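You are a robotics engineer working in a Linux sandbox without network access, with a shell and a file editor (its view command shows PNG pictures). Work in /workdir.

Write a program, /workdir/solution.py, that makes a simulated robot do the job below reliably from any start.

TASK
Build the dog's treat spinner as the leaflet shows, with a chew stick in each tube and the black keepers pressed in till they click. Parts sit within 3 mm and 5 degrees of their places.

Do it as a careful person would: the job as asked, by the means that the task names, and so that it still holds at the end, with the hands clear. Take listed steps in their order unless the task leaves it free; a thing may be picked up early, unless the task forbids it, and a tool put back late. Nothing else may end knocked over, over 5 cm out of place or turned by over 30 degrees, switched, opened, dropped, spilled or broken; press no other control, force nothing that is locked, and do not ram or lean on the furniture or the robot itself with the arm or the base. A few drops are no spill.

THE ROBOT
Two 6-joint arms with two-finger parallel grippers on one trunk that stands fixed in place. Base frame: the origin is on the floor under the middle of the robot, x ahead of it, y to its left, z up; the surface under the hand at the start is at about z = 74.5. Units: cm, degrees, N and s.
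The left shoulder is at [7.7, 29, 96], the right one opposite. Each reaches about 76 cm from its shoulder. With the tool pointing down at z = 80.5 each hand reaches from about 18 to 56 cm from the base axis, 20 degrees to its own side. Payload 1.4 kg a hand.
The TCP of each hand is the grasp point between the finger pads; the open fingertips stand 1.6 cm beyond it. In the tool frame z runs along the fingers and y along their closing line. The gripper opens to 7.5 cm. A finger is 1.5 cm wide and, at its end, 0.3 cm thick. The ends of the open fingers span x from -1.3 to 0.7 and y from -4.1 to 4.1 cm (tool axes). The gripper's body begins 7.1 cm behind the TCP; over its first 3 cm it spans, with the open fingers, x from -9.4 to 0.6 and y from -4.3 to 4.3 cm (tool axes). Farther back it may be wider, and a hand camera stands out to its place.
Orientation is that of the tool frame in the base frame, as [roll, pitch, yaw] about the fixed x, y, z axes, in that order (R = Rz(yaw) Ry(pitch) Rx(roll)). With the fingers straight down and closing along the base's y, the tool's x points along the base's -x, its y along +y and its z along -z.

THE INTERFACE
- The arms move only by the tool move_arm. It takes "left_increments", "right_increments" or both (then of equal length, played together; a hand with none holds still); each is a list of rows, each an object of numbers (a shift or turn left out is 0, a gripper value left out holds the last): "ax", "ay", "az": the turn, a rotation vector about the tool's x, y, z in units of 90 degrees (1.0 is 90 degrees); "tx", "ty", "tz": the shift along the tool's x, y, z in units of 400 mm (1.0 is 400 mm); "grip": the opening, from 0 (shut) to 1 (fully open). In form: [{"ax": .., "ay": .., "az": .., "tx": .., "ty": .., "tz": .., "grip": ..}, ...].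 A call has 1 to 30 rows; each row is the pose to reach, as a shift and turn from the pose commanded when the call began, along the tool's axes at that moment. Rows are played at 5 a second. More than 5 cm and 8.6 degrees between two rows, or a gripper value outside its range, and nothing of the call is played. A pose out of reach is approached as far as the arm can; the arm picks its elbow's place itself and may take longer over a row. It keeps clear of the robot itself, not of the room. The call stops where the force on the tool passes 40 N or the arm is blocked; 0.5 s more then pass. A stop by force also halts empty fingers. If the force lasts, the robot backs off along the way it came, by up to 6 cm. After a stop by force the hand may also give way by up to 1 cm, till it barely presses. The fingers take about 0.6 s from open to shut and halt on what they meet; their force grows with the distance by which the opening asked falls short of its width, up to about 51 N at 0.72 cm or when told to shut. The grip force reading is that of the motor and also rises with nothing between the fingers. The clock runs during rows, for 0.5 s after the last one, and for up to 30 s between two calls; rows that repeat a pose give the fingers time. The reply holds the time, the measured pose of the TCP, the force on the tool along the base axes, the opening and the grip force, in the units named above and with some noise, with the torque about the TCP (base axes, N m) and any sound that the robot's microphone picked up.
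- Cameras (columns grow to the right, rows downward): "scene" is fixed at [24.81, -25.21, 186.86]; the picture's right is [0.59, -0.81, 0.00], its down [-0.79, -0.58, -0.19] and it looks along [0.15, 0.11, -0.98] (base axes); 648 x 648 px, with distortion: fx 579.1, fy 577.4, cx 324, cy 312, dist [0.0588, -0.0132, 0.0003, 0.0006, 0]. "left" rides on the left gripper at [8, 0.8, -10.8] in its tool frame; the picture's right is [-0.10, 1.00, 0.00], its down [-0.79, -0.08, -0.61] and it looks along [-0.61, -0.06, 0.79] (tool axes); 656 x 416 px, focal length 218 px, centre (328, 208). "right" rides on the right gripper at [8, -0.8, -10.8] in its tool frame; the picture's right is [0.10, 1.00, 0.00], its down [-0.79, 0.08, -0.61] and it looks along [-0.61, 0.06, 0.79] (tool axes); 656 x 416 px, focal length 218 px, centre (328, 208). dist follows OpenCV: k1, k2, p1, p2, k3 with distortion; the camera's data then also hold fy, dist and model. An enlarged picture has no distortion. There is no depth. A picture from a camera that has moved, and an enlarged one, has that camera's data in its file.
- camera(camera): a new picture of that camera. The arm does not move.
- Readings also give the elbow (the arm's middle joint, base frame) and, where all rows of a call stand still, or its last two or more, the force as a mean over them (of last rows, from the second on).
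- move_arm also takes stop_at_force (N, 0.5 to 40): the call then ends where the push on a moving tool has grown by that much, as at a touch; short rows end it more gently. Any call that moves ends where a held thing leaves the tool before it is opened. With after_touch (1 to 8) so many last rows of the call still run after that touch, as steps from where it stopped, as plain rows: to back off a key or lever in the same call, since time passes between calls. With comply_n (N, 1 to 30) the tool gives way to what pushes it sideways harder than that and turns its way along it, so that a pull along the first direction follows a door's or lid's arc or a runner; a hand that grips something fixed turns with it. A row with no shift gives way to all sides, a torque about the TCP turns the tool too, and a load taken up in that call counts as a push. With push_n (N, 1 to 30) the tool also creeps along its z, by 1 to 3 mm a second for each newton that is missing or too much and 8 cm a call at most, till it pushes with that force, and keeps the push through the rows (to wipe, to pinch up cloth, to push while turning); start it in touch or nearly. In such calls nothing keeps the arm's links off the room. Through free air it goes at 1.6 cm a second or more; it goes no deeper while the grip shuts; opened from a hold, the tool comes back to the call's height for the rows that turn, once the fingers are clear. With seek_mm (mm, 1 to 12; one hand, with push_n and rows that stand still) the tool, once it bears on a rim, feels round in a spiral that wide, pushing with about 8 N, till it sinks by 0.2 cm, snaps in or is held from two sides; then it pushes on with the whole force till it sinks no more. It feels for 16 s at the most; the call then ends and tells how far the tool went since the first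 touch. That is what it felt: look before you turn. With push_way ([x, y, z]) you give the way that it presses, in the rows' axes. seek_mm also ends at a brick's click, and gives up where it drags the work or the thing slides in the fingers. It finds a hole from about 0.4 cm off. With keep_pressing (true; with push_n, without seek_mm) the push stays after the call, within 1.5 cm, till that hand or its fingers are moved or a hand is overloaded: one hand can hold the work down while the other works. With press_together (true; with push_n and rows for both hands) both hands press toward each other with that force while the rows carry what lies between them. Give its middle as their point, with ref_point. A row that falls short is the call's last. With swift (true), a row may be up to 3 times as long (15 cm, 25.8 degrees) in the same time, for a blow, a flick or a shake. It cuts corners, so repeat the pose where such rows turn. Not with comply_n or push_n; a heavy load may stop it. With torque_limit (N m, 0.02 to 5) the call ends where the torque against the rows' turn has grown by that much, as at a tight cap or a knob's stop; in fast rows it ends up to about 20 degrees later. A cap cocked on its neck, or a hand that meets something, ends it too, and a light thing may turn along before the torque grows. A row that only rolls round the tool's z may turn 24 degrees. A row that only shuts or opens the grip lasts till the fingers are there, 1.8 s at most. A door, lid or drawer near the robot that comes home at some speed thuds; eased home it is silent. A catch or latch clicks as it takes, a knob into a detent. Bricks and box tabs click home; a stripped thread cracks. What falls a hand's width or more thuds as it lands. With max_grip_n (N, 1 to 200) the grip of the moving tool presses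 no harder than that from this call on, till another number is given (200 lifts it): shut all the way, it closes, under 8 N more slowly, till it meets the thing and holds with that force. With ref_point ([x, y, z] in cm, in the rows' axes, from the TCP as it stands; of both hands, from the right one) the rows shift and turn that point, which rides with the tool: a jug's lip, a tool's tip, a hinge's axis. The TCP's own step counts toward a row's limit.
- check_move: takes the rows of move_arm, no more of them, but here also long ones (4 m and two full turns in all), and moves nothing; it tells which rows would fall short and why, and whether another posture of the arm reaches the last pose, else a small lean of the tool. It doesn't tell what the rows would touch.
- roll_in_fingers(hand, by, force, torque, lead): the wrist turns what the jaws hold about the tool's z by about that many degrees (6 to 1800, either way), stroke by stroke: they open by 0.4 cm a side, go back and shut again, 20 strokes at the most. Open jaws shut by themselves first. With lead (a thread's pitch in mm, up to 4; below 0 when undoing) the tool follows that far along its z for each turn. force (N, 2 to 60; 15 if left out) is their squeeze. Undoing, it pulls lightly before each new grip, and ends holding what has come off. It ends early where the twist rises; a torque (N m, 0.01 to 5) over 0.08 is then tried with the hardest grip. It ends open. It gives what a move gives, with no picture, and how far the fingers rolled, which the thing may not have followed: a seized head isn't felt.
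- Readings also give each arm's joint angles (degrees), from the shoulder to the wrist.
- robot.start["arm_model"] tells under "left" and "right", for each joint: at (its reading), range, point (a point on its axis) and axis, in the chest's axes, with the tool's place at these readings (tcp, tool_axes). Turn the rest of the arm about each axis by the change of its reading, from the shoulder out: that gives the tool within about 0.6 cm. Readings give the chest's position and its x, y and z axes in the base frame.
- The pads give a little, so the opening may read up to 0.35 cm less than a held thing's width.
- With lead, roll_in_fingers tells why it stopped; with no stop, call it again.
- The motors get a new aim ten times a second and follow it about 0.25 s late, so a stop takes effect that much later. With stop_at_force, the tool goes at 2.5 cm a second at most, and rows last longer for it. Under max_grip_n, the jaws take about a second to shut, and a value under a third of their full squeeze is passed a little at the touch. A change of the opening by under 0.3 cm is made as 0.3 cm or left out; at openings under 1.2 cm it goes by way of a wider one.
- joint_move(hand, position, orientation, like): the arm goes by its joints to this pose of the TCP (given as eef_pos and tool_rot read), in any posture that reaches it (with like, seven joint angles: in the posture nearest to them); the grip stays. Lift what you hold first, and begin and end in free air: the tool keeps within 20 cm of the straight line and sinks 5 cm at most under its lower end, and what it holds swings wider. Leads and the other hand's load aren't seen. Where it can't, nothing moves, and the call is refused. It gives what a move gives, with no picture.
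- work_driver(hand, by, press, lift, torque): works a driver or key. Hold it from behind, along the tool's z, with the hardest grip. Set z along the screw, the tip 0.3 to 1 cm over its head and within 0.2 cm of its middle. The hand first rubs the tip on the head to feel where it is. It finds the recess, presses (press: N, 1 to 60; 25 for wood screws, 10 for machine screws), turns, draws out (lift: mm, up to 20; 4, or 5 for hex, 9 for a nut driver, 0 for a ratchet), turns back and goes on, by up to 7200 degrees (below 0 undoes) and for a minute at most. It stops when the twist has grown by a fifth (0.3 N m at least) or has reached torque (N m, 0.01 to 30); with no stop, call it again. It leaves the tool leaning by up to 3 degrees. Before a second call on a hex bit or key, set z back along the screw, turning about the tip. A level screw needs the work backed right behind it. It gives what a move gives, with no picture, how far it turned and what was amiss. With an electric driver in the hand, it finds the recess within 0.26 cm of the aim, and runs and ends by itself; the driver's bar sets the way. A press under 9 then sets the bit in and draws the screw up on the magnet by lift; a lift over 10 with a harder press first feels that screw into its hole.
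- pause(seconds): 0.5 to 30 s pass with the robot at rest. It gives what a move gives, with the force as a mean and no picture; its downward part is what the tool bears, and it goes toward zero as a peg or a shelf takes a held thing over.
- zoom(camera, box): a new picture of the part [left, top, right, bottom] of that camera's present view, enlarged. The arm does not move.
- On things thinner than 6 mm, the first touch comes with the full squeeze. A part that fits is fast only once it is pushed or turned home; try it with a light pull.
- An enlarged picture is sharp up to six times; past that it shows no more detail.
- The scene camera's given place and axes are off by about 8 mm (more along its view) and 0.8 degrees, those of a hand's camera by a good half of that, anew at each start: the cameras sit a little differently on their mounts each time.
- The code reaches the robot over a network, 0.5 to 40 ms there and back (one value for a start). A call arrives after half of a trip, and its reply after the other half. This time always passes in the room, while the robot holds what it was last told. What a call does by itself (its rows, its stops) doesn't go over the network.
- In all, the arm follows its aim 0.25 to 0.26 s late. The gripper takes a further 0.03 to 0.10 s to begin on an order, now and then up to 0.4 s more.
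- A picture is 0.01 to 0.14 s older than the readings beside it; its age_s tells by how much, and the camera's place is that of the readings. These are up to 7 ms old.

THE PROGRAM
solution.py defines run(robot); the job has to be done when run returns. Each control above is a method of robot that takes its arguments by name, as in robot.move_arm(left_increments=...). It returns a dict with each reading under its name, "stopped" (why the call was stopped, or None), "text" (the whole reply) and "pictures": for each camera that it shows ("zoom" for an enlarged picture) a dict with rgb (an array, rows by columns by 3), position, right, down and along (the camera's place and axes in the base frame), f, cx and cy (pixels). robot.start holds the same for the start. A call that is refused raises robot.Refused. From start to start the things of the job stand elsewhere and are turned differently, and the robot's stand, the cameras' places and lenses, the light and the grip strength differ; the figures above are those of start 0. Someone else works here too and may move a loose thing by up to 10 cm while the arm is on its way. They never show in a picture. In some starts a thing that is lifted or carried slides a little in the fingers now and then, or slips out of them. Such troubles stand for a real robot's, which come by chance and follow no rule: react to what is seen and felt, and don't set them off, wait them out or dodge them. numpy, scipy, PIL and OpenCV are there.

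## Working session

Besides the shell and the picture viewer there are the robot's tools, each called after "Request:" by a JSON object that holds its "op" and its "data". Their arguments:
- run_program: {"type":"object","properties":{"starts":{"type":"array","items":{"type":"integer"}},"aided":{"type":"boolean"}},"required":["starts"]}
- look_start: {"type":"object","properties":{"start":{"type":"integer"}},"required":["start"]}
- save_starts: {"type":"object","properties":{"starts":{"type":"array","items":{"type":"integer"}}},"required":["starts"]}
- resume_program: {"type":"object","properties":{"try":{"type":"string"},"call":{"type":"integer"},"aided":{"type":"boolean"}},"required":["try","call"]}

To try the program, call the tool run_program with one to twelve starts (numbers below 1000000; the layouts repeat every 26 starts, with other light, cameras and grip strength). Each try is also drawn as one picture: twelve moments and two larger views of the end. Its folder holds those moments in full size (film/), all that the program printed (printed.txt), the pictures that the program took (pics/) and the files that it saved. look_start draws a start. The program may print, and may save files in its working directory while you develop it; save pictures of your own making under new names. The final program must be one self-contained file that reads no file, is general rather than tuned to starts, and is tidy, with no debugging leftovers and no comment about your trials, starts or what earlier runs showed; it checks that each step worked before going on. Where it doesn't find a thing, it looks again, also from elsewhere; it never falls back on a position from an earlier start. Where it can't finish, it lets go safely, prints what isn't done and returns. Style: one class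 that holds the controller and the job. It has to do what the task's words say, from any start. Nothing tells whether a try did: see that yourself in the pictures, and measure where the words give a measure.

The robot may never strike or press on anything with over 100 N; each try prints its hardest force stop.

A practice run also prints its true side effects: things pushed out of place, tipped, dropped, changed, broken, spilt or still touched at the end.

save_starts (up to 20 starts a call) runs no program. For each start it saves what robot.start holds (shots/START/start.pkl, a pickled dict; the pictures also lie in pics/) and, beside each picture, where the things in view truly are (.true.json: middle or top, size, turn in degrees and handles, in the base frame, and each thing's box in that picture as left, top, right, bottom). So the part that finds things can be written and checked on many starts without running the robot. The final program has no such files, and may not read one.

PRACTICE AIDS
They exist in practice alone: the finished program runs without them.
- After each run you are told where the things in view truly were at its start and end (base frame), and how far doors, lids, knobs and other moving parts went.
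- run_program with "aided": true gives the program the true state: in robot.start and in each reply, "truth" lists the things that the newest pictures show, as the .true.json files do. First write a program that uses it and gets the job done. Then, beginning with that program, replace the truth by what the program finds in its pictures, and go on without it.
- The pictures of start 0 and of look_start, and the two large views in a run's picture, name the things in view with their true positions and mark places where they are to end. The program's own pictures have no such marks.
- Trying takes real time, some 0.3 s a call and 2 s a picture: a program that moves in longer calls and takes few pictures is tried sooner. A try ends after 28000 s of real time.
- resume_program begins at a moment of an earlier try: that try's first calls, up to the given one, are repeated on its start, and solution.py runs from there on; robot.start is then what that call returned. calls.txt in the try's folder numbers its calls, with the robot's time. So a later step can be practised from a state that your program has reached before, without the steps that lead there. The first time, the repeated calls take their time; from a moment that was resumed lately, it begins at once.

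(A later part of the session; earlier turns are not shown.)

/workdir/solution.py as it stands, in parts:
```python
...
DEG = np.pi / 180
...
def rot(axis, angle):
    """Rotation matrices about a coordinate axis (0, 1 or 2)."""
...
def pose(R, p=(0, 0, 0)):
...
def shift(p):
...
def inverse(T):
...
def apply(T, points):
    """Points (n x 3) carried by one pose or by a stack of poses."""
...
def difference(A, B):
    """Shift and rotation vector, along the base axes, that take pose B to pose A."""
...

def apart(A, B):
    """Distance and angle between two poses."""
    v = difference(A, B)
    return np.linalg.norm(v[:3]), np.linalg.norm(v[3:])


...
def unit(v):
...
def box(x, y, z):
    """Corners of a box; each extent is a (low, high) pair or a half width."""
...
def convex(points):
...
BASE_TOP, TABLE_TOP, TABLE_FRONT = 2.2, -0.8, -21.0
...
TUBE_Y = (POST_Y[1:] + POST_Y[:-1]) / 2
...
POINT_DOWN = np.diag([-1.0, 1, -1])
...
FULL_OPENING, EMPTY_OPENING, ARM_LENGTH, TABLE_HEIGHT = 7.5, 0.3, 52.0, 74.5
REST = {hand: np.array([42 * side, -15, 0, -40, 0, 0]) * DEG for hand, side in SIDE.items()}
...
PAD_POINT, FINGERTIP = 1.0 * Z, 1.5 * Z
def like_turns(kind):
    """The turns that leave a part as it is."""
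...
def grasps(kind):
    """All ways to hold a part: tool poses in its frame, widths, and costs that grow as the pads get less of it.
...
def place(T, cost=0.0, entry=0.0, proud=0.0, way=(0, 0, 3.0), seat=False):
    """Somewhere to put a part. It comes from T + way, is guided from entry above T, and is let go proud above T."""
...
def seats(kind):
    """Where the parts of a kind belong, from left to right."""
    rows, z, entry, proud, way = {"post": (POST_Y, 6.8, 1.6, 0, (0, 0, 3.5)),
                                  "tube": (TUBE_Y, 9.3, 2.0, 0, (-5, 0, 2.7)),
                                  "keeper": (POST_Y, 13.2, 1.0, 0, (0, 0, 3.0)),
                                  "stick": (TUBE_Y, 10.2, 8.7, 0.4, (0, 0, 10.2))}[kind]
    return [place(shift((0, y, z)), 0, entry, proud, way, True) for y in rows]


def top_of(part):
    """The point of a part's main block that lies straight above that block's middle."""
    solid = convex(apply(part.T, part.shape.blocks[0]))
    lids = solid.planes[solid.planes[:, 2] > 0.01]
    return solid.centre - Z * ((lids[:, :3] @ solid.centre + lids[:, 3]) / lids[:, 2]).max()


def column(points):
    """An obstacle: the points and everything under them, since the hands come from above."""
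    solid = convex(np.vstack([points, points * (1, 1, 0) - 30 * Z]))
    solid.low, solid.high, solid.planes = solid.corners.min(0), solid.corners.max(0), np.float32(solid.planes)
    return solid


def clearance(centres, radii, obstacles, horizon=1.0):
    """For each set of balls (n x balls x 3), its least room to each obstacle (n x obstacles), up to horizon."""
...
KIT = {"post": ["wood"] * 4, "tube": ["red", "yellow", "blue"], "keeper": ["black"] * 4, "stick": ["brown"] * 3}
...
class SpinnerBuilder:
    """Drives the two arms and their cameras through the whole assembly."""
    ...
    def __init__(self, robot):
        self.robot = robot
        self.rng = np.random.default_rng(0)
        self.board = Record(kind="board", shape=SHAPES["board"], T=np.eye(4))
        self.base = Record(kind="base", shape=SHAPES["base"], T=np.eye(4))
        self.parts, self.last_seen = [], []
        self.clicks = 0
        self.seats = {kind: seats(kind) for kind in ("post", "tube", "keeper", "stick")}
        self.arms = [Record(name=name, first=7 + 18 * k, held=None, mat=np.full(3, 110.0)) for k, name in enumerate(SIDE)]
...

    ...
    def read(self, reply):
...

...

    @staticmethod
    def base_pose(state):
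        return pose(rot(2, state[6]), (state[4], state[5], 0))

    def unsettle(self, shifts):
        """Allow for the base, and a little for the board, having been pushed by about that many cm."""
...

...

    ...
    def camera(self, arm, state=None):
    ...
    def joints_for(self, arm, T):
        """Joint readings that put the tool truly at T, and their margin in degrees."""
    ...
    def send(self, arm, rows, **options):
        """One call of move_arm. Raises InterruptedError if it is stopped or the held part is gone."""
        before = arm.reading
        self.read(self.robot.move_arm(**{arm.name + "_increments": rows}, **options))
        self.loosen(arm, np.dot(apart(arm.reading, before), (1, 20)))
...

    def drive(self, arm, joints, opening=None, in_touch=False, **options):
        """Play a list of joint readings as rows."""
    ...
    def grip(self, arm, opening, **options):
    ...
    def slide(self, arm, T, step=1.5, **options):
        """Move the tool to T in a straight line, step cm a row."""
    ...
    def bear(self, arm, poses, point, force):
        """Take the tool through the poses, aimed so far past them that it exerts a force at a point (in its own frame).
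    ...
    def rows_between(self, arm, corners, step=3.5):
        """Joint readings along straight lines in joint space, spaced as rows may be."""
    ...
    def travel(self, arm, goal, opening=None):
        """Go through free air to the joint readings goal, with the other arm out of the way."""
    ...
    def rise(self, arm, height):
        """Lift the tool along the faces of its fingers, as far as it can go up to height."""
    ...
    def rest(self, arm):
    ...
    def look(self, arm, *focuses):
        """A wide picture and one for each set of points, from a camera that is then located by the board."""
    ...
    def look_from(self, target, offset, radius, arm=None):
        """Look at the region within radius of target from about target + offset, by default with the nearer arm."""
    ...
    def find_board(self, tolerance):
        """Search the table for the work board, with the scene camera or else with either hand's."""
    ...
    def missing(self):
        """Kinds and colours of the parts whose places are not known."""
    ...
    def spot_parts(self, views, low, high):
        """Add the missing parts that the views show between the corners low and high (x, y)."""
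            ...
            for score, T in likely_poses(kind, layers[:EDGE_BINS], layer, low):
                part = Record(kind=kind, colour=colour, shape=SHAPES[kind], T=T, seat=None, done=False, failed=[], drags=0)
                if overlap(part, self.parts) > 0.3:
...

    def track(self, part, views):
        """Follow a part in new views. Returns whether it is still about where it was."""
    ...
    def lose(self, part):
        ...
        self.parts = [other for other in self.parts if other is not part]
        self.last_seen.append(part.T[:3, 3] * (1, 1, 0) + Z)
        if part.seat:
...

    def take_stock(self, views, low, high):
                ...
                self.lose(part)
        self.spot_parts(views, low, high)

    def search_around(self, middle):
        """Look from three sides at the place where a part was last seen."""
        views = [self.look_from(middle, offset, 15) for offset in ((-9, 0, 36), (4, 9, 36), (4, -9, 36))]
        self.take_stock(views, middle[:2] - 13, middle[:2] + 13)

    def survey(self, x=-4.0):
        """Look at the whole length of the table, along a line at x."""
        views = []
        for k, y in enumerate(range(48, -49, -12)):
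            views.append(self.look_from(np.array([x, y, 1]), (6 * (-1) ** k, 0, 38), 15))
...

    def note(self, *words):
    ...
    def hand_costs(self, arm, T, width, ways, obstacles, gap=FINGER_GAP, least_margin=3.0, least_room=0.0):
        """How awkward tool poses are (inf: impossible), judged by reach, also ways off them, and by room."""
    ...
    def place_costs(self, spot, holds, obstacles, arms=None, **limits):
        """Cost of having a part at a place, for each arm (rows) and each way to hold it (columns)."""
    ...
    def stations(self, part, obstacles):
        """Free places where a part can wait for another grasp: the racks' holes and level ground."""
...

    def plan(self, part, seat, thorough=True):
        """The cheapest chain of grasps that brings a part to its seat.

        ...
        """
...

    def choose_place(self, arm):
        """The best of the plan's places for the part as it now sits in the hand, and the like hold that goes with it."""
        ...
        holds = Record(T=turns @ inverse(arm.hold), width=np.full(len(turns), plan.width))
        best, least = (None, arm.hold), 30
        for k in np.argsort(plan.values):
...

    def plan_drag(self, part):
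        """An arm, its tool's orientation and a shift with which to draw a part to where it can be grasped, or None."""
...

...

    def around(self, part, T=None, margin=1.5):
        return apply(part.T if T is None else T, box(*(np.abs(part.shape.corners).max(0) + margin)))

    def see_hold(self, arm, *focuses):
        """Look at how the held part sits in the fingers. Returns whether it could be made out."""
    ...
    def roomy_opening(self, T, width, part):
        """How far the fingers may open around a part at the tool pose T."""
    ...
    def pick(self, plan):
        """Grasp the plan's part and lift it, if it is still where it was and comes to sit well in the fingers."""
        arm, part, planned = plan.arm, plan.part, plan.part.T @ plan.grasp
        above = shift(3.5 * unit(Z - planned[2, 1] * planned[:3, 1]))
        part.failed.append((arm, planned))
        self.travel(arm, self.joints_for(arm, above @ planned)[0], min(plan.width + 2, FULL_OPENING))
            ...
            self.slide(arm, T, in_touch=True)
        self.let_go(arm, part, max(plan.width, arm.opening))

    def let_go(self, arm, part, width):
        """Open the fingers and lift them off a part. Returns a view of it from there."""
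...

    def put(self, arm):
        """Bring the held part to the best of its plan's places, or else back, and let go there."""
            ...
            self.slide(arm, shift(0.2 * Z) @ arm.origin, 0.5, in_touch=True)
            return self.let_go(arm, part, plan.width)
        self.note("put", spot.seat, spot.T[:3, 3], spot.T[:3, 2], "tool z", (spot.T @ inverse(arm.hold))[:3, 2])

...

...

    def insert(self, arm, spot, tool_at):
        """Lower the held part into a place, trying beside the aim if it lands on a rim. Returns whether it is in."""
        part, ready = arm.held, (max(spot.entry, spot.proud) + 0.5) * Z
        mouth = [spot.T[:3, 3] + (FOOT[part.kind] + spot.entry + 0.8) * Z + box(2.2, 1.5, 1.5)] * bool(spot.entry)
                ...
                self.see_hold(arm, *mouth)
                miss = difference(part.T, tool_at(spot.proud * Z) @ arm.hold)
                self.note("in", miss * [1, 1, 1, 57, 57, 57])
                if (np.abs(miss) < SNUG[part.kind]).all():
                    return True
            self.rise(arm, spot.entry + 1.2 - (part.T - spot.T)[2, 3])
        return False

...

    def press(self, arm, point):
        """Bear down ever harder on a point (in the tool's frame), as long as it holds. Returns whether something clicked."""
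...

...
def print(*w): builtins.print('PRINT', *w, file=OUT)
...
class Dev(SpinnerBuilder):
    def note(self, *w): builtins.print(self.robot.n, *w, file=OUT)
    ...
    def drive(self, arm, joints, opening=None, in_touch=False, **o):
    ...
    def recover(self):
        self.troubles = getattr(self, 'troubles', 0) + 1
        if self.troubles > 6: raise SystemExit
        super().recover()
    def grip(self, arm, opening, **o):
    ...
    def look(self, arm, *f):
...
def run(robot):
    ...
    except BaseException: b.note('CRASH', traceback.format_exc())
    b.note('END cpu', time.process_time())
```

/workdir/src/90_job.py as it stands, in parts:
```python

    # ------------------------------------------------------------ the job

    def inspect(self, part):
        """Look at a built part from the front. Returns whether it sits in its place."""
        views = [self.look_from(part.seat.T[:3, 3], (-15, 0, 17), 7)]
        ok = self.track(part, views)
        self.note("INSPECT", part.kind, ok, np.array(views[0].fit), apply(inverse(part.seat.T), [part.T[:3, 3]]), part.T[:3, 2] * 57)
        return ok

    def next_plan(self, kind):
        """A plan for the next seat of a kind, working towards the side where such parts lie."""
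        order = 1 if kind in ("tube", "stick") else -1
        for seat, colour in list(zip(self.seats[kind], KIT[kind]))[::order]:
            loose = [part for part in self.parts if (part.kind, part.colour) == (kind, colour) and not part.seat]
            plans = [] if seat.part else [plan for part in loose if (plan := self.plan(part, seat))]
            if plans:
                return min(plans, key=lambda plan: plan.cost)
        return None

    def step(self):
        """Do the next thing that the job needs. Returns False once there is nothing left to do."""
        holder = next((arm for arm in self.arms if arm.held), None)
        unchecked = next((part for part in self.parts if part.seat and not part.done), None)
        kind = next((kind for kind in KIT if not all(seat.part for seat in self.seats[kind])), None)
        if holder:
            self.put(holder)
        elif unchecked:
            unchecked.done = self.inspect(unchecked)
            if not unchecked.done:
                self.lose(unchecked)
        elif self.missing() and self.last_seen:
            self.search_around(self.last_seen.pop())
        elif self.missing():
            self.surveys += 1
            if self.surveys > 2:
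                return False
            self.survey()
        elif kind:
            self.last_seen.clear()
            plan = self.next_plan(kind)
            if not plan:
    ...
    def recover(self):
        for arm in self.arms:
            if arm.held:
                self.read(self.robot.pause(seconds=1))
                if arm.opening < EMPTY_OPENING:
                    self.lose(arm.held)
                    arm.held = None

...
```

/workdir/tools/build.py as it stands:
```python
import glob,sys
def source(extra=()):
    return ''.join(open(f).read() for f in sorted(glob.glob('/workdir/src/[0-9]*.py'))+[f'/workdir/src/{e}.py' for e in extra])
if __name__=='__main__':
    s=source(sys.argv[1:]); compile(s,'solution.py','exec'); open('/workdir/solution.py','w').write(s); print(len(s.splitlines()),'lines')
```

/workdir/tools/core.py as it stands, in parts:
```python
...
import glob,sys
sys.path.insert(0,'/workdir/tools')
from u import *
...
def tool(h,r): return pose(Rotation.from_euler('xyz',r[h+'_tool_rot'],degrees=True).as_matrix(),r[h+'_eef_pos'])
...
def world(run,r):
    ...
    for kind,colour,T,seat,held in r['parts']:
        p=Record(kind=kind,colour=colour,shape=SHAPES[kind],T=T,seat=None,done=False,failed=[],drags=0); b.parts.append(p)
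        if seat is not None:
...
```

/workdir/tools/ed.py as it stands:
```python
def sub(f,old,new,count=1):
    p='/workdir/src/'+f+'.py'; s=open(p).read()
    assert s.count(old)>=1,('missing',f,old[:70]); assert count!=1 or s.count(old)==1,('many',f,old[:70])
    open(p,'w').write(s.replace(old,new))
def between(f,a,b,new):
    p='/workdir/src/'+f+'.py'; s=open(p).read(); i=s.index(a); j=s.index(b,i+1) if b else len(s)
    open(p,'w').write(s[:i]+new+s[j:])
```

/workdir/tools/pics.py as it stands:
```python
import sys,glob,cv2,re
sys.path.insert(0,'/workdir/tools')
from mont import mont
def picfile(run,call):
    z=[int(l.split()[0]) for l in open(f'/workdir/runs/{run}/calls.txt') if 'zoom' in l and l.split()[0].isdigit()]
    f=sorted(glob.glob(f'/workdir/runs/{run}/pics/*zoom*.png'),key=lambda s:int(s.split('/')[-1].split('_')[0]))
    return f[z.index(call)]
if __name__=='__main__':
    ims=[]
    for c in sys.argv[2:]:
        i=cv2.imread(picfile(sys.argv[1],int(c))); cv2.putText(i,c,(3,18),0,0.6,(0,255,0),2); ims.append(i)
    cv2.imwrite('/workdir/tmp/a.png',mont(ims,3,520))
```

View /workdir/runs/016_start3/film.png

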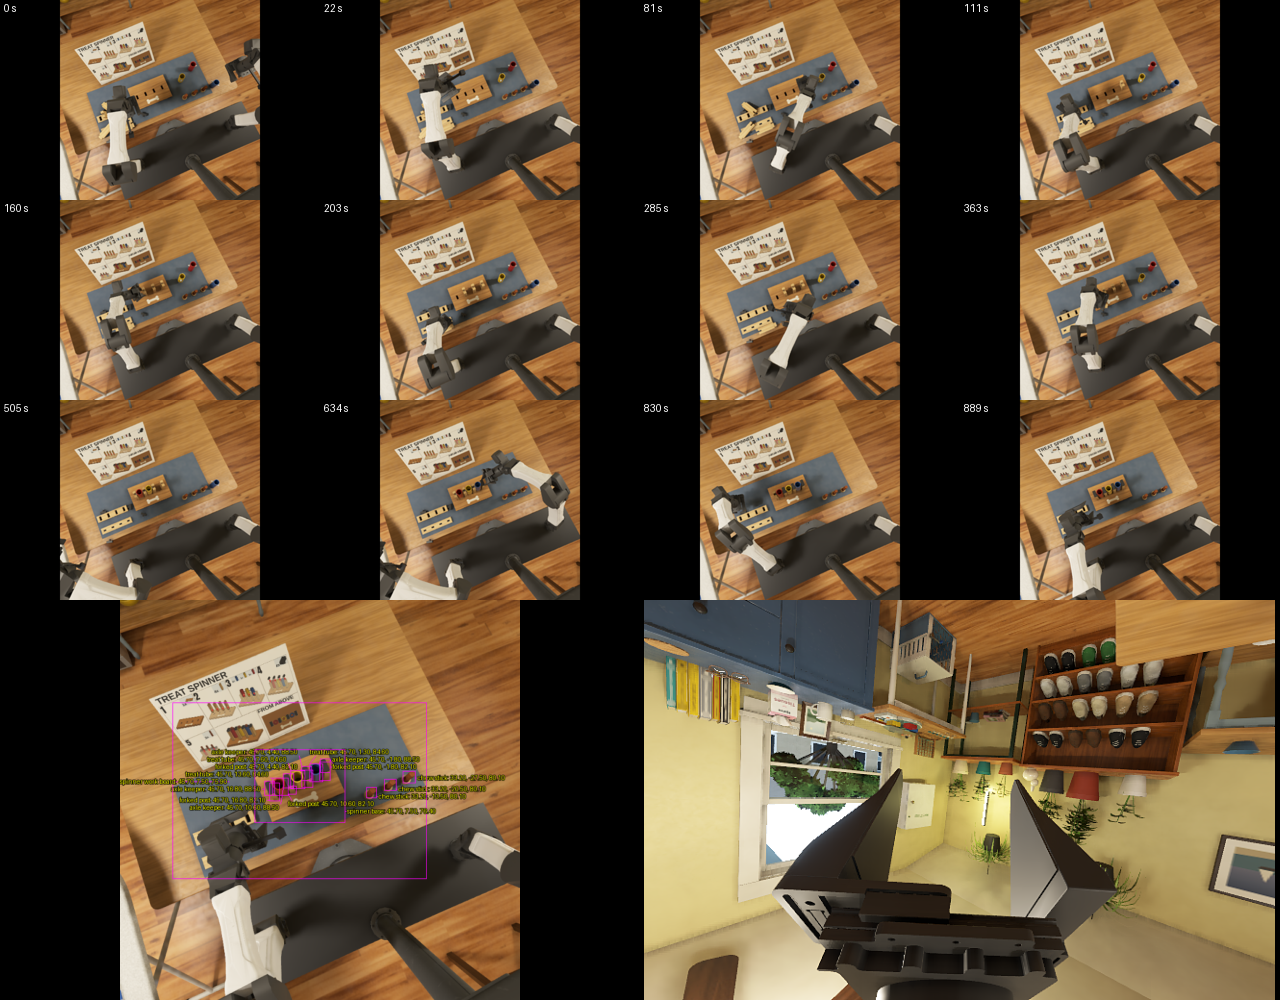

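```bash
cd /workdir && grep -h "EXTRA" runs/01[456]*/log.txt | cut -d' ' -f2- | cut -c1-150 | sed 's/[0-9.]\+/N/g' | sort | uniq -c | sort -rn | head; cat > tmp/p.py <<'E'
import sys; sys.path.insert(0,'/workdir/tools')
from ed import *
sub('25_grasps','(TUBE_Y, 10.2, 8.7, 0.4,','(TUBE_Y, 10.2, 8.7, 0.6,')
between('25_grasps','def top_of(part):','def column(','')
between('25_grasps','SNUG =','FOOT =','''# How far (cm, degrees) a part may seem to be off its seat: while it is still held, and once it has been let go.
SNUG = {"post": (0.6, 0.6, 0.5, 6, 6, 6), "tube": (0.6, 0.6, 0.6, 7, 12, 7),
        "keeper": (0.4, 0.17, 0.4, 8, 6, 6), "stick": (1.0, 1.0, 1.2, 12, 12, 180)}
IN_PLACE = {"post": (0.35, 0.3, 0.3, 3, 3, 4), "tube": (0.35, 0.3, 0.3, 4, 4, 5),
            "keeper": (0.3, 0.3, 0.3, 5, 5, 5), "stick": (1.0, 1.0, 1.0, 15, 15, 180)}
''')
sub('10_geom','def apart(A, B):','''def within(A, B, limits):
    """Whether two poses agree within limits (cm, degrees) along and about the base axes."""
    return bool((np.abs(difference(A, B)) < np.multiply(limits, (1, 1, 1, DEG, DEG, DEG))).all())


def apart(A, B):''')
sub('80_act','''                miss = difference(part.T, tool_at(spot.proud * Z) @ arm.hold)
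                self.note("in", miss * [1, 1, 1, 57, 57, 57])
                if (np.abs(miss) < SNUG[part.kind]).all():
                    return True
            self.rise(arm, spot.entry + 1.2 - (part.T - spot.T)[2, 3])
''','''                self.note("in", difference(part.T, shift(spot.proud * Z) @ spot.T) * [1, 1, 1, 57, 57, 57])
                if within(part.T, shift(spot.proud * Z) @ spot.T, SNUG[part.kind]):
                    return True
            if self.has_clicked(arm) or not spot.entry:
                break
            self.rise(arm, spot.entry + 1.2 - (part.T - spot.T)[2, 3])
''')
sub('80_act','''        return False

    def sink(''','''        return self.has_clicked(arm)

    def sink(''')
between('80_act','    def put(self, arm):','    def insert(','''    def has_clicked(self, arm):
        """Whether the held part is a keeper that has snapped into its post, and so must not be pulled."""
        return arm.held.kind == "keeper" and self.clicks > arm.plan.clicks and apart(arm.held.T, arm.plan.seat.T)[0] < 2

    def put_back(self, arm):
        arm.held.failed.append((arm, arm.origin))
        self.travel(arm, self.joints_for(arm, shift(3.5 * Z) @ arm.origin)[0])
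        self.slide(arm, shift(0.2 * Z) @ arm.origin, 0.5, in_touch=True)
        self.let_go(arm, arm.held)

    def put(self, arm):
        """Bring the held part to the best of its plan's places, or else back, and let go there."""
        part, spot = arm.held, arm.plan.seat
        if not self.has_clicked(arm):
            spot, arm.hold = self.choose_place(arm)
            if spot is None:
                return self.put_back(arm)
            self.note("put", spot.seat, spot.T[:3, 3], spot.T[:3, 2], "tool z", (spot.T @ inverse(arm.hold))[:3, 2])
            spot.cost += 3
            if not self.insert(arm, spot):
                return self.rise(arm, max(0.5, spot.way[2] - (part.T - spot.T)[2, 3]))
        if spot.seat and (part.kind != "keeper" or self.press(arm)):
            part.seat, spot.part = spot, part
        elif spot.seat:
            part.failed.append((arm, self.tool(arm)))
        self.let_go(arm, part)

''')
sub('80_act','''    def insert(self, arm, spot, tool_at):
        """Lower the held part into a place, trying beside the aim if it lands on a rim. Returns whether it is in."""
''','''    def insert(self, arm, spot):
        """Lower the held part into a place, trying beside the aim if it lands on a rim. Returns whether it is in."""
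        def tool_at(offset):
            return shift(offset) @ spot.T @ inverse(arm.hold)

        self.travel(arm, self.joints_for(arm, tool_at(spot.way))[0])
        self.see_hold(arm)
        if self.joints_for(arm, tool_at([spot.way * Z, spot.proud * Z]))[1].min() < -1:
            return False
        if spot.way[0]:
            self.slide(arm, tool_at(spot.way * Z))
''')
between('80_act','    def press(self','','''    def press(self, arm):
        """Bear down ever harder on the held keeper, as long as it stays put. Returns whether it has clicked."""
        start, point, moved = self.tool(arm), arm.hold[:3, 3], -0.2 * Z
        for newtons in (0, 2, *range(5, 39, 3)):
            if self.has_clicked(arm) or np.linalg.norm(arm.force) > 33 or np.linalg.norm(moved) > 0.5 + 0.06 * newtons:
                break
            self.bear(arm, shift(moved * Z) @ start, point, -newtons * Z)
            moved = apply(self.tool(arm) - start, [point])[0]
            self.note("press", newtons, moved, arm.force, self.clicks)
        self.bear(arm, start, point, 0 * Z)
        self.unsettle(0.1)
        return self.has_clicked(arm)

    def push(self, part):
        """Push a part that no grasp can reach to a better place, with the shut fingertips."""
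        choice = self.plan_push(part)
        if choice is None:
            return
        arm, T, way = choice
        self.note("DRAG", part.kind, arm.name, part.T[:3, 3], way, T[:3, 2], apply(T, [FINGERTIP]))
        self.travel(arm, self.joints_for(arm, shift(3 * Z) @ T)[0], 0)
        self.slide(arm, T, 0.5, stop_at_force=15)
        self.slide(arm, shift(way) @ T, 0.5, stop_at_force=15)
        self.slide(arm, shift(way - 0.4 * unit(way)) @ T)
        self.rise(arm, 3)
        part.T, part.failed = shift(0.8 * way) @ part.T, []
''')
sub('80_act','''        self.let_go(arm, part, max(plan.width, arm.opening))
''','''        self.let_go(arm, part, plan.width)
''')
between('80_act','    def let_go(self','    def has_clicked','''    def let_go(self, arm, part, width=0.0):
        """Open the fingers, lift them off a part and see where it has come to rest."""
        arm.held = None
        self.grip(arm, self.roomy_opening(self.tool(arm), max(width, arm.opening + 0.1), part))
        self.rise(arm, 3.5)
        if not part.seat and not self.track(part, [self.look(arm, self.around(part))]):
            self.lose(part)

''')
sub('80_act','''    def around(self, part, T=None, margin=1.5):
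        return apply(part.T if T is None else T, box(*(np.abs(part.shape.corners).max(0) + margin)))
''','''    @staticmethod
    def around(part):
        return apply(part.T, box(*(np.abs(part.shape.corners).max(0) + 1.5)))
''')
between('70_plan','    def plan_drag','','''    def plan_push(self, part):
        """An arm, a tool pose beside a part and a shift that pushes it to where it can be grasped, or None."""
        obstacles, holds = self.obstacles(part), grasps(part.kind)
        skin, body = apply(part.T, part.shape.skin) + 0.25 * Z, convex(apply(part.T, part.shape.corners))
        ways = np.vstack([rot(2, np.arange(0, 360, 22.5) * DEG) @ X * length for length in (3.5, 7)])
        rooms = np.array([clearance(skin + share * ways[:, None], 0, obstacles).min(1) for share in np.linspace(0, 1, 6)])
        possible = (rooms.min(0) > min(rooms[0, 0], 0) - 0.15) & (ways[:, 0] > min(-0.1, TABLE_FRONT + 8 - part.T[0, 3]))
        merits = [0.3 * np.linalg.norm(way) - 3 * room + self.rng.normal() + min(20, np.min(
            self.place_costs(place(shift(way) @ part.T), holds, obstacles) + holds.cost))
            for way, room in zip(ways[possible], rooms[1:].mean(0)[possible])]
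        turns = np.array(list(itertools.product(range(0, 360, 30), range(0, 76, 15), range(0, 360, 30)))) * DEG
        R = rot(2, turns[:, 0]) @ rot(1, turns[:, 1]) @ rot(2, turns[:, 2]) @ POINT_DOWN
        everything, shut = self.obstacles(), np.zeros(len(R))
        for way, height, gap in itertools.product(ways[possible][np.argsort(merits)], (-0.3, 0.4), (1.5, 0.8)):
            rear = body.planes[body.planes[:, :3] @ way < -0.01]
            behind = ((rear[:, :3] @ body.centre + rear[:, 3]) / (rear[:, :3] @ unit(way))).min() + gap
            tip = body.centre - behind * unit(way)
            tip[2] = min(tip[2], body.corners[:, 2].min() + 2) + height
            T, way = pose(R, tip - R @ FINGERTIP), way + (gap - 0.5) * unit(way)
            cost = np.array([self.hand_costs(arm, T, shut, [3 * Z], everything, 0) + turns[:, 1] + sum(
                self.hand_costs(arm, shift(share * way) @ T, shut, [3 * Z], obstacles, 0) for share in (0.35, 0.7, 1))
                for arm in self.arms])
            row, k = np.unravel_index(np.argmin(cost), cost.shape)
            if np.isfinite(cost[row, k]):
                return self.arms[row], T[k], way
        return None
''')
between('70_plan','    def plan(self','    def choose_place','''    def in_the_way(self, part, T, margin):
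        """The other loose parts that come within margin of a part at the pose T, or lie over it."""
        skin = apply(T[None], part.shape.skin)
        return [other for other in self.parts if other is not part and not other.seat
                and clearance(skin, 0, [column(apply(other.T, other.shape.corners))], margin + 1).min() < margin]

    def plan(self, part, seat, aside=None):
        """The cheapest chain of grasps that brings a part to the seat, or else away from the points aside.

        Returns the first arm and grasp, the chain's cost, and all places with what it costs to go on from them.
        """
        obstacles, holds, step = self.obstacles(part), grasps(part.kind), 4.0
        here = self.place_costs(place(part.T, way=(0, 0, 3.5)), holds, obstacles) + holds.cost + step
        here += 2 * step * len(self.in_the_way(part, shift(2 * Z) @ part.T, -0.2))
        for arm, T in part.failed:
            alike = np.abs(part.T @ holds.T - T)[:, :3] * (3, 3, 3, 1)
            here[int(arm is self.arms[1])] += step * np.exp(-alike.max((1, 2)))
        if not np.isfinite(here).any() or (aside is None and self.in_the_way(part, seat.T, 0.2)):
            return None

        def costs(spot):
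            """The part may arrive in any of its like turns."""
            cost = self.place_costs(spot, holds, obstacles).reshape(2, len(like_turns(part.kind)), -1)
            return np.float32(np.tile(cost.min(1), cost.shape[1]))

        seat.cost, places = 0.0, [seat]
        if aside is not None:
            places = [spot for spot in self.stations(part, obstacles) if np.hypot(*(aside - spot.T[:3, 3]).T[:2]).min() > 13]
        onward, values = functools.reduce(np.minimum, map(costs, places), np.inf), np.zeros(len(places))
        if aside is None and (here + onward).min() > 2 * step + 1:
            waits = self.stations(part, obstacles)
            table, direct = np.array([costs(spot) for spot in waits]).reshape(len(waits), *onward.shape), onward
            own = np.array([spot.cost for spot in waits])
            for _ in range(3):
                values = (table + onward + holds.cost).min((1, 2), initial=np.inf) + step - own
                onward = np.minimum(direct, (table + values[:, None, None]).min(0, initial=np.inf))
            places, values = places + waits, np.r_[0, values]
        total = here + onward
        row, k = np.unravel_index(np.argmin(total), total.shape)
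        if not np.isfinite(total[row, k]):
            return None
        return Record(part=part, seat=seat, arm=self.arms[row], grasp=holds.T[k], width=holds.width[k],
                      cost=total[row, k], places=places, values=values, clicks=self.clicks)

''')
sub('70_plan','best, least = (None, arm.hold), 30','best, least = (None, arm.hold), plan.cost + 12')
sub('60_find','seat=None, done=False, failed=[], drags=0)','seat=None, done=False, checked=False, failed=[])')
open('/workdir/src/90_job.py','w').write('''
    # ------------------------------------------------------------ the job

    def inspect(self, part):
        """Look at a built part, if need be from several sides. One that is off is done anew, unless more is built on it."""
        seat = part.seat
        for offset in ((-15, 0, 17), (-8, 8, 22), (-8, -8, 22)):
            view = self.look_from(seat.T[:3, 3], offset, 7)
            part.done = self.track(part, [view]) and within(part.T, seat.T, IN_PLACE[part.kind])
            self.note("INSPECT", part.kind, part.done, np.array(view.fit), difference(part.T, seat.T) * [1, 1, 1, 57, 57, 57])
            if part.done:
                break
        part.checked, part.T = True, seat.T
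        upon = {"post": "tube", "tube": "keeper", "keeper": "keeper"}.get(part.kind)
        if not part.done and not any(other.seat and other.kind == upon and abs((other.T - part.T)[1, 3]) < 4 for other in self.parts):
            self.lose(part)

    def free_seats(self, kind):
        """The seats of a kind that are still empty, with their colours, in order towards the side where such parts lie."""
        order = 1 if kind in ("tube", "stick") else -1
        return [(seat, colour) for seat, colour in zip(self.seats[kind], KIT[kind]) if not seat.part][::order]

    def make_room(self, part, seat):
        """Set aside what keeps a part from being grasped or built in, or else push the part clear."""
        for other in self.in_the_way(part, seat.T - 8 * np.outer(np.r_[Z, 0], [0, 0, 0, 1]), 3) + self.in_the_way(part, part.T, 2):
            plan = self.plan(other, seat, np.array([part.T[:3, 3], seat.T[:3, 3]]))
            if plan:
                return self.pick(plan)
        part = (self.in_the_way(part, seat.T, 0.2) + [part])[0]
        self.doubted.append(part.T[:3, 3])
        self.push(part)

    def fetch(self, kind):
        """Pick up the part of a kind that is easiest to build in next."""
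        pairs = []
        for seat, colour in self.free_seats(kind):
            loose = [part for part in self.parts if (part.kind, part.colour) == (kind, colour) and not part.seat]
            plans = [plan for part in loose if (plan := self.plan(part, seat))]
            if plans:
                return self.pick(min(plans, key=lambda plan: plan.cost))
            pairs += [(part, seat) for part in loose]
        self.stalls += 1
        part, seat = pairs[self.stalls // 3 % len(pairs)]
        if self.stalls % 3 == 1:
            self.doubted += [part.T[:3, 3]] + [other.T[:3, 3] for other in self.in_the_way(part, seat.T, 0.2)]
        else:
            self.make_room(part, seat)

    def step(self):
        """Do the next thing that the job needs. Returns False once nothing more can be done."""
        holder = next((arm for arm in self.arms if arm.held), None)
        unchecked = next((part for part in self.parts if part.seat and not part.checked), None)
        kind = next((kind for kind in KIT if self.free_seats(kind)), None)
        at_hand = any(part.kind == kind and not part.seat for part in self.parts)
        if not self.missing():
            self.surveys = 0
        if holder:
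            self.put(holder)
        elif self.doubted:
            self.search_around(self.doubted.pop())
        elif unchecked:
            self.inspect(unchecked)
        elif self.missing() and self.surveys < (2 if at_hand else len(self.SURVEY_LINES)):
            self.surveys += 1
            self.survey(self.SURVEY_LINES[self.surveys - 1])
        elif at_hand and self.stalls < 30:
            self.fetch(kind)
        else:
            return False
        return True

    def recover(self):
        """After a stop, see whether the hand still holds its part, and get it out of touch."""
        arm = self.moving
        self.read(self.robot.pause(seconds=1))
        self.unsettle(0.3)
        if arm.held and self.has_clicked(arm):
            self.slide(arm, shift(0.2 * Z) @ self.tool(arm), in_touch=True)
            return
        if arm.held and arm.opening < EMPTY_OPENING:
            self.lose(arm.held)
            arm.held = None
        elif not arm.held and arm.opening > EMPTY_OPENING:
            self.grip(arm, arm.opening + 0.6)
        self.rise(arm, 3)

    def work(self, most):
        """Take steps till none is left, going on after stops."""
        stopped = False
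        for _ in range(most):
            try:
                if stopped:
                    stopped = False
                    self.recover()
                if not self.step():
                    return
            except (InterruptedError, self.robot.Refused) as trouble:
                print("Stopped:", trouble)
                stopped = True

    def build(self):
        """Do the whole job, look it over once more, and clear the hands."""
        for arm in self.arms:
            self.drive(arm, self.rows_between(arm, [arm.q, REST[arm.name]]))
        self.work(300)
        for part in self.parts:
            part.checked = part.kind != "tube"
        self.work(30)
        for arm in self.arms:
            if arm.held:
                self.put_back(arm)
            self.rest(arm)
        undone = [f"{kind} {k + 1}" for kind in KIT for k, seat in enumerate(self.seats[kind]) if not (seat.part and seat.part.done)]
        print("Not in place, counting from the left: " + ", ".join(undone) if undone else "The spinner is built.")


def run(robot):
    SpinnerBuilder(robot).build()
''')
sub('40_robot','''        self.parts, self.last_seen = [], []
        self.clicks = 0
''','''        self.parts, self.doubted = [], []
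        self.clicks = self.surveys = self.stalls = 0
        self.moving = None
''')
sub('40_robot','''    PLAY =''','''    SURVEY_LINES = (-4, 7, -13, -1, 14, -9)
    PLAY =''')
sub('40_robot','        before = arm.reading\n','        self.moving, before = arm, arm.reading\n')
sub('60_find','self.last_seen.append(part.T[:3, 3] * (1, 1, 0) + Z)','self.doubted.append(part.T[:3, 3])')
sub('60_find','''        self.spot_parts(views, low, high)

''','''        self.spot_parts(views, low, high)
        if not self.missing():
            self.doubted.clear()

''')
sub('60_find','''        views = [self.look_from(middle, offset, 15) for''','''        views = [self.look_from(np.r_[middle[:2], 1], offset, 15) for''')
sub('60_find','def survey(self, x=-4.0):','def survey(self, x):')
sub('60_find','''        views = []
        for k, y in''','''        for arm in self.arms:
            self.rest(arm)
        self.find_board(3.0 * bool(self.parts))
        views = []
        for k, y in''')
sub('80_act','''        above = shift(3.5 * unit(Z - planned[2, 1] * planned[:3, 1]))
''','''        self.note('PLAN', part.kind, arm.name, round(plan.cost, 1), plan.width, part.T[:3, 3], 'z', planned[:3, 2], 'x', planned[:3, 0], apply(plan.grasp, [PAD_POINT]))
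        above = shift(3.5 * unit(Z - planned[2, 1] * planned[:3, 1]))
''')
sub('dev',"    b.note('END cpu'","    try: b.note('TRUTH', [(t['name'][-5:], t['centre'], t.get('tilt')) for t in robot.camera(camera='scene').get('truth', [])])\n    except Exception: pass\n    b.note('END cpu'")
sub('dev','self.troubles > 6','self.troubles > 12')
E
python3 tmp/p.py && sed -i 's/failed=\[\],drags=0/failed=[],checked=True/' tools/core.py && python3 tools/build.py dev && python3 -m pyflakes solution.py 2>/dev/null | head
```

```text
      9 EXTRA heard: snap
      5 EXTRA stopped in row N (right hand): the force on the tool passed its limit at N N (the readings are from after the stop); the commanded pose is now 
      4 EXTRA stopped in row N (right hand): the arm was blocked (hand on something outside); the commanded pose is now the measured one
      2 EXTRA stopped in row N (right hand): the arm was blocked; the commanded pose is now the measured one
      2 EXTRA stopped in row N (left hand): the held thing left the tool; the commanded pose is now the measured one
      2 EXTRA heard: thud
      1 EXTRA stopped in row N (right hand): the force on the tool passed its limit at N N (the readings are from after the stop); the commanded pose is now
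      1 EXTRA heard: thud stopped in row N (right hand): the held thing left the tool; the commanded pose is now the measured one
1767 lines
```

Request:
{"op": "run_program", "data": {"starts": [0,1,2,3], "aided": true}}

```text
start 0: the program ran to its end; ended at 858 s after 671 calls; force stops 0; side effects: none; picture: runs/017_start0/film.png
truly, at the start (base frame, cm): forked post middle [54.1, 8.8, 81.5], turned 98.0 degrees; forked post middle [34.3, 20.0, 76.7], turned 0.0 degrees; forked post middle [51.4, 21.4, 76.2], turned 82.0 degrees; forked post middle [53.7, 32.4, 76.2], turned -122.0 degrees; treat tube middle [44.7, -54.8, 76.4], turned -13.0 degrees; chew stick middle [38.2, -28.5, 80.1], turned -90.0 degrees; treat tube middle [53.7, -30.2, 80.0], turned -141.0 degrees; chew stick middle [38.2, -35.5, 80.1], turned -90.0 degrees; treat tube middle [52.7, -38.9, 80.0], turned 133.0 degrees; chew stick middle [38.2, -42.5, 80.1], turned -90.0 degrees; axle keeper middle [32.9, 34.9, 75.7], turned 100.0 degrees; axle keeper middle [35.6, 5.3, 76.2], turned 93.0 degrees; axle keeper middle [57.5, 12.2, 76.2], turned -69.0 degrees; axle keeper middle [38.2, 13.2, 76.6], turned -90.0 degrees; spinner base middle [50.7, -7.5, 76.4], turned -90.0 degrees; spinner work board middle [50.7, -7.5, 75.9], turned -90.0 degrees
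truly, at the end (base frame, cm): forked post middle [50.7, -16.8, 82.1], turned 90.0 degrees; forked post middle [50.7, -10.6, 82.1], turned -90.0 degrees; forked post middle [50.7, 1.8, 82.1], turned -90.0 degrees; forked post middle [50.7, -4.4, 82.1], turned -90.0 degrees; treat tube middle [50.6, -1.3, 84.6], turned -90.0 degrees; chew stick middle [50.7, -1.5, 86.1], turned 74.0 degrees; treat tube middle [50.7, -7.5, 84.6], turned -90.0 degrees; chew stick middle [50.7, -13.7, 86.1], turned -45.0 degrees; treat tube middle [50.7, -13.8, 84.6], turned -90.0 degrees; chew stick middle [50.6, -7.8, 86.1], turned -60.0 degrees; axle keeper middle [50.7, -10.6, 88.5], turned -91.0 degrees; axle keeper middle [50.7, -4.4, 88.5], turned -91.0 degrees; axle keeper middle [50.7, 1.8, 88.5], turned 90.0 degrees; axle keeper middle [50.7, -16.8, 88.5], turned -89.0 degrees; tea towel middle [25.0, 70.2, 88.2], its own corners [[8.3, 81.5, 88.0], [8.5, 81.1, 88.2], [9.2, 81.2, 88.3], [9.6, 81.2, 88.6]], 27% lying open; ironing board middle [15.0, 70.0, 43.9], turned 0.0 degrees

start 1: the program ran to its end; ended at 1611 s after 1209 calls; force stops 0; side effects: none; picture: runs/017_start1/film.png
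truly, at the start (base frame, cm): forked post middle [54.8, 40.0, 76.2], turned 49.0 degrees; forked post middle [36.7, 27.3, 77.3], turned -1.0 degrees; forked post middle [35.2, -2.3, 76.2], turned -10.0 degrees; forked post middle [48.6, 19.2, 77.0], turned 92.0 degrees; treat tube middle [50.5, -38.2, 80.0], turned -172.0 degrees; chew stick middle [38.2, -18.5, 80.1], turned -90.0 degrees; treat tube middle [44.1, -22.6, 80.0], turned 97.0 degrees; chew stick middle [38.2, -25.5, 80.1], turned -90.0 degrees; treat tube middle [41.2, -45.3, 76.4], turned 166.0 degrees; chew stick middle [38.2, -32.5, 80.1], turned -90.0 degrees; axle keeper middle [34.1, 36.6, 76.2], turned 178.0 degrees; axle keeper middle [38.4, 18.4, 76.2], turned 40.0 degrees; axle keeper middle [52.3, 34.2, 76.2], turned 105.0 degrees; axle keeper middle [36.6, 45.1, 75.8], turned 90.0 degrees; spinner work board middle [50.7, 2.5, 75.9], turned -90.0 degrees; spinner base middle [50.7, 2.5, 76.4], turned -90.0 degrees
truly, at the end (base frame, cm): forked post middle [50.7, 5.5, 82.1], turned -90.0 degrees; forked post middle [50.8, -0.7, 82.1], turned -90.0 degrees; forked post middle [50.8, -6.9, 82.1], turned 90.0 degrees; forked post middle [50.7, 11.7, 82.1], turned -90.0 degrees; treat tube middle [50.7, 8.6, 84.6], turned -90.0 degrees; chew stick middle [38.2, -18.5, 80.1], turned -90.0 degrees; treat tube middle [50.9, 2.3, 84.7], turned 91.0 degrees; chew stick middle [38.2, -25.5, 80.1], turned -90.0 degrees; treat tube middle [50.8, -3.9, 84.6], turned -90.0 degrees; chew stick middle [38.2, -32.5, 80.1], turned -90.0 degrees; axle keeper middle [50.7, 5.5, 88.5], turned -90.0 degrees; axle keeper middle [50.8, -6.9, 88.5], turned -89.0 degrees; axle keeper middle [50.8, -0.7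, 88.5], turned 92.0 degrees; axle keeper middle [50.2, 1.7, 90.0], turned -137.0 degrees

start 2: the program ran to its end; ended at 598 s after 531 calls; force stops 0; side effects: none; picture: runs/017_start2/film.png
truly, at the start (base frame, cm): forked post middle [44.7, 38.4, 76.9], turned 0.0 degrees; forked post middle [64.6, 41.4, 76.2], turned -73.0 degrees; forked post middle [49.1, 44.6, 75.9], turned -90.0 degrees; forked post middle [55.5, 19.5, 77.1], turned -89.0 degrees; treat tube middle [64.5, -28.8, 80.0], turned 15.0 degrees; chew stick middle [48.2, -18.5, 80.1], turned -90.0 degrees; treat tube middle [54.1, -22.6, 80.0], turned 3.0 degrees; chew stick middle [48.2, -25.5, 80.1], turned -90.0 degrees; treat tube middle [55.5, -36.5, 80.0], turned -149.0 degrees; chew stick middle [48.2, -32.5, 80.1], turned -90.0 degrees; axle keeper middle [49.3, 15.8, 76.2], turned 7.0 degrees; axle keeper middle [43.4, 34.6, 76.2], turned 180.0 degrees; axle keeper middle [43.8, 10.2, 76.2], turned -174.0 degrees; axle keeper middle [66.9, 27.3, 76.2], turned -20.0 degrees; tea towel middle [35.0, 80.2, 88.2], its own corners [[18.3, 91.5, 88.0], [18.5, 91.1, 88.2], [19.2, 91.2, 88.3], [19.6, 91.2, 88.6]], 27% lying open; ironing board middle [25.0, 80.0, 43.9], turned 0.0 degrees
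truly, at the end (base frame, cm): forked post middle [60.4, -0.6, 82.1], turned -89.0 degrees; forked post middle [76.8, 57.0, 75.4], turned 117.0 degrees; forked post middle [60.4, -6.8, 82.1], turned 91.0 degrees; forked post middle [60.4, 5.6, 82.1], turned 90.0 degrees; treat tube middle [64.5, -28.8, 80.0], turned 15.0 degrees; chew stick middle [48.2, -18.5, 80.1], turned -90.0 degrees; treat tube middle [54.1, -22.6, 80.0], turned 3.0 degrees; chew stick middle [48.2, -25.5, 80.1], turned -90.0 degrees; treat tube middle [55.5, -36.5, 80.0], turned -149.0 degrees; chew stick middle [48.2, -32.5, 80.1], turned -90.0 degrees; axle keeper middle [49.2, 15.9, 76.2], turned 9.0 degrees; axle keeper middle [43.4, 34.6, 76.1], turned 180.0 degrees; axle keeper middle [43.8, 10.2, 76.2], turned -174.0 degrees; axle keeper middle [66.9, 27.3, 76.2], turned -21.0 degrees; tea towel middle [35.0, 80.2, 88.2], its own corners [[18.3, 91.5, 88.0], [18.5, 91.1, 88.2], [19.2, 91.2, 88.3], [19.6, 91.2, 88.6]], 27% lying open

start 3: the program ran to its end; ended at 919 s after 746 calls; force stops 0; side effects: none; picture: runs/017_start3/film.png
truly, at the start (base frame, cm): forked post middle [45.8, 37.1, 77.4], turned 180.0 degrees; forked post middle [41.7, 39.2, 81.5], turned -90.0 degrees; forked post middle [32.5, 43.4, 77.3], turned -6.0 degrees; forked post middle [29.1, 31.9, 76.2], turned 8.0 degrees; treat tube middle [50.8, -26.4, 80.0], turned -116.0 degrees; chew stick middle [33.2, -13.5, 80.1], turned -90.0 degrees; treat tube middle [45.9, -16.2, 80.0], turned 145.0 degrees; chew stick middle [33.2, -20.5, 80.1], turned -90.0 degrees; treat tube middle [33.6, -35.4, 79.2], turned -148.0 degrees; chew stick middle [33.2, -27.5, 80.1], turned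 -90.0 degrees; axle keeper middle [25.6, 44.3, 75.4], turned 173.0 degrees; axle keeper middle [45.5, 41.8, 76.2], turned -10.0 degrees; axle keeper middle [41.6, 24.3, 76.2], turned 76.0 degrees; axle keeper middle [32.8, 17.3, 76.2], turned 138.0 degrees; spinner work board middle [45.7, 7.5, 75.9], turned -90.0 degrees; spinner base middle [45.7, 7.5, 76.4], turned -90.0 degrees
truly, at the end (base frame, cm): forked post middle [45.7, 4.4, 82.1], turned -90.0 degrees; forked post middle [45.7, -1.8, 82.1], turned -90.0 degrees; forked post middle [45.7, 10.6, 82.1], turned -91.0 degrees; forked post middle [45.7, 16.8, 82.1], turned -90.0 degrees; treat tube middle [45.7, 13.7, 84.6], turned -90.0 degrees; chew stick middle [45.6, 13.7, 86.1], turned -74.0 degrees; treat tube middle [45.8, 7.5, 84.6], turned -90.0 degrees; chew stick middle [45.7, 7.6, 86.1], turned -89.0 degrees; treat tube middle [45.7, 1.2, 84.6], turned -90.0 degrees; chew stick middle [45.7, 1.2, 86.1], turned -105.0 degrees; axle keeper middle [45.7, 4.4, 88.5], turned 90.0 degrees; axle keeper middle [45.7, 16.8, 88.5], turned 91.0 degrees; axle keeper middle [45.7, 10.6, 88.5], turned 89.0 degrees; axle keeper middle [45.7, -1.8, 88.5], turned -90.0 degrees; tea towel middle [20.0, 85.2, 88.2], its own corners [[3.3, 96.5, 88.0], [3.5, 96.1, 88.2], [4.2, 96.2, 88.3], [4.6, 96.2, 88.6]], 27% lying open
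```

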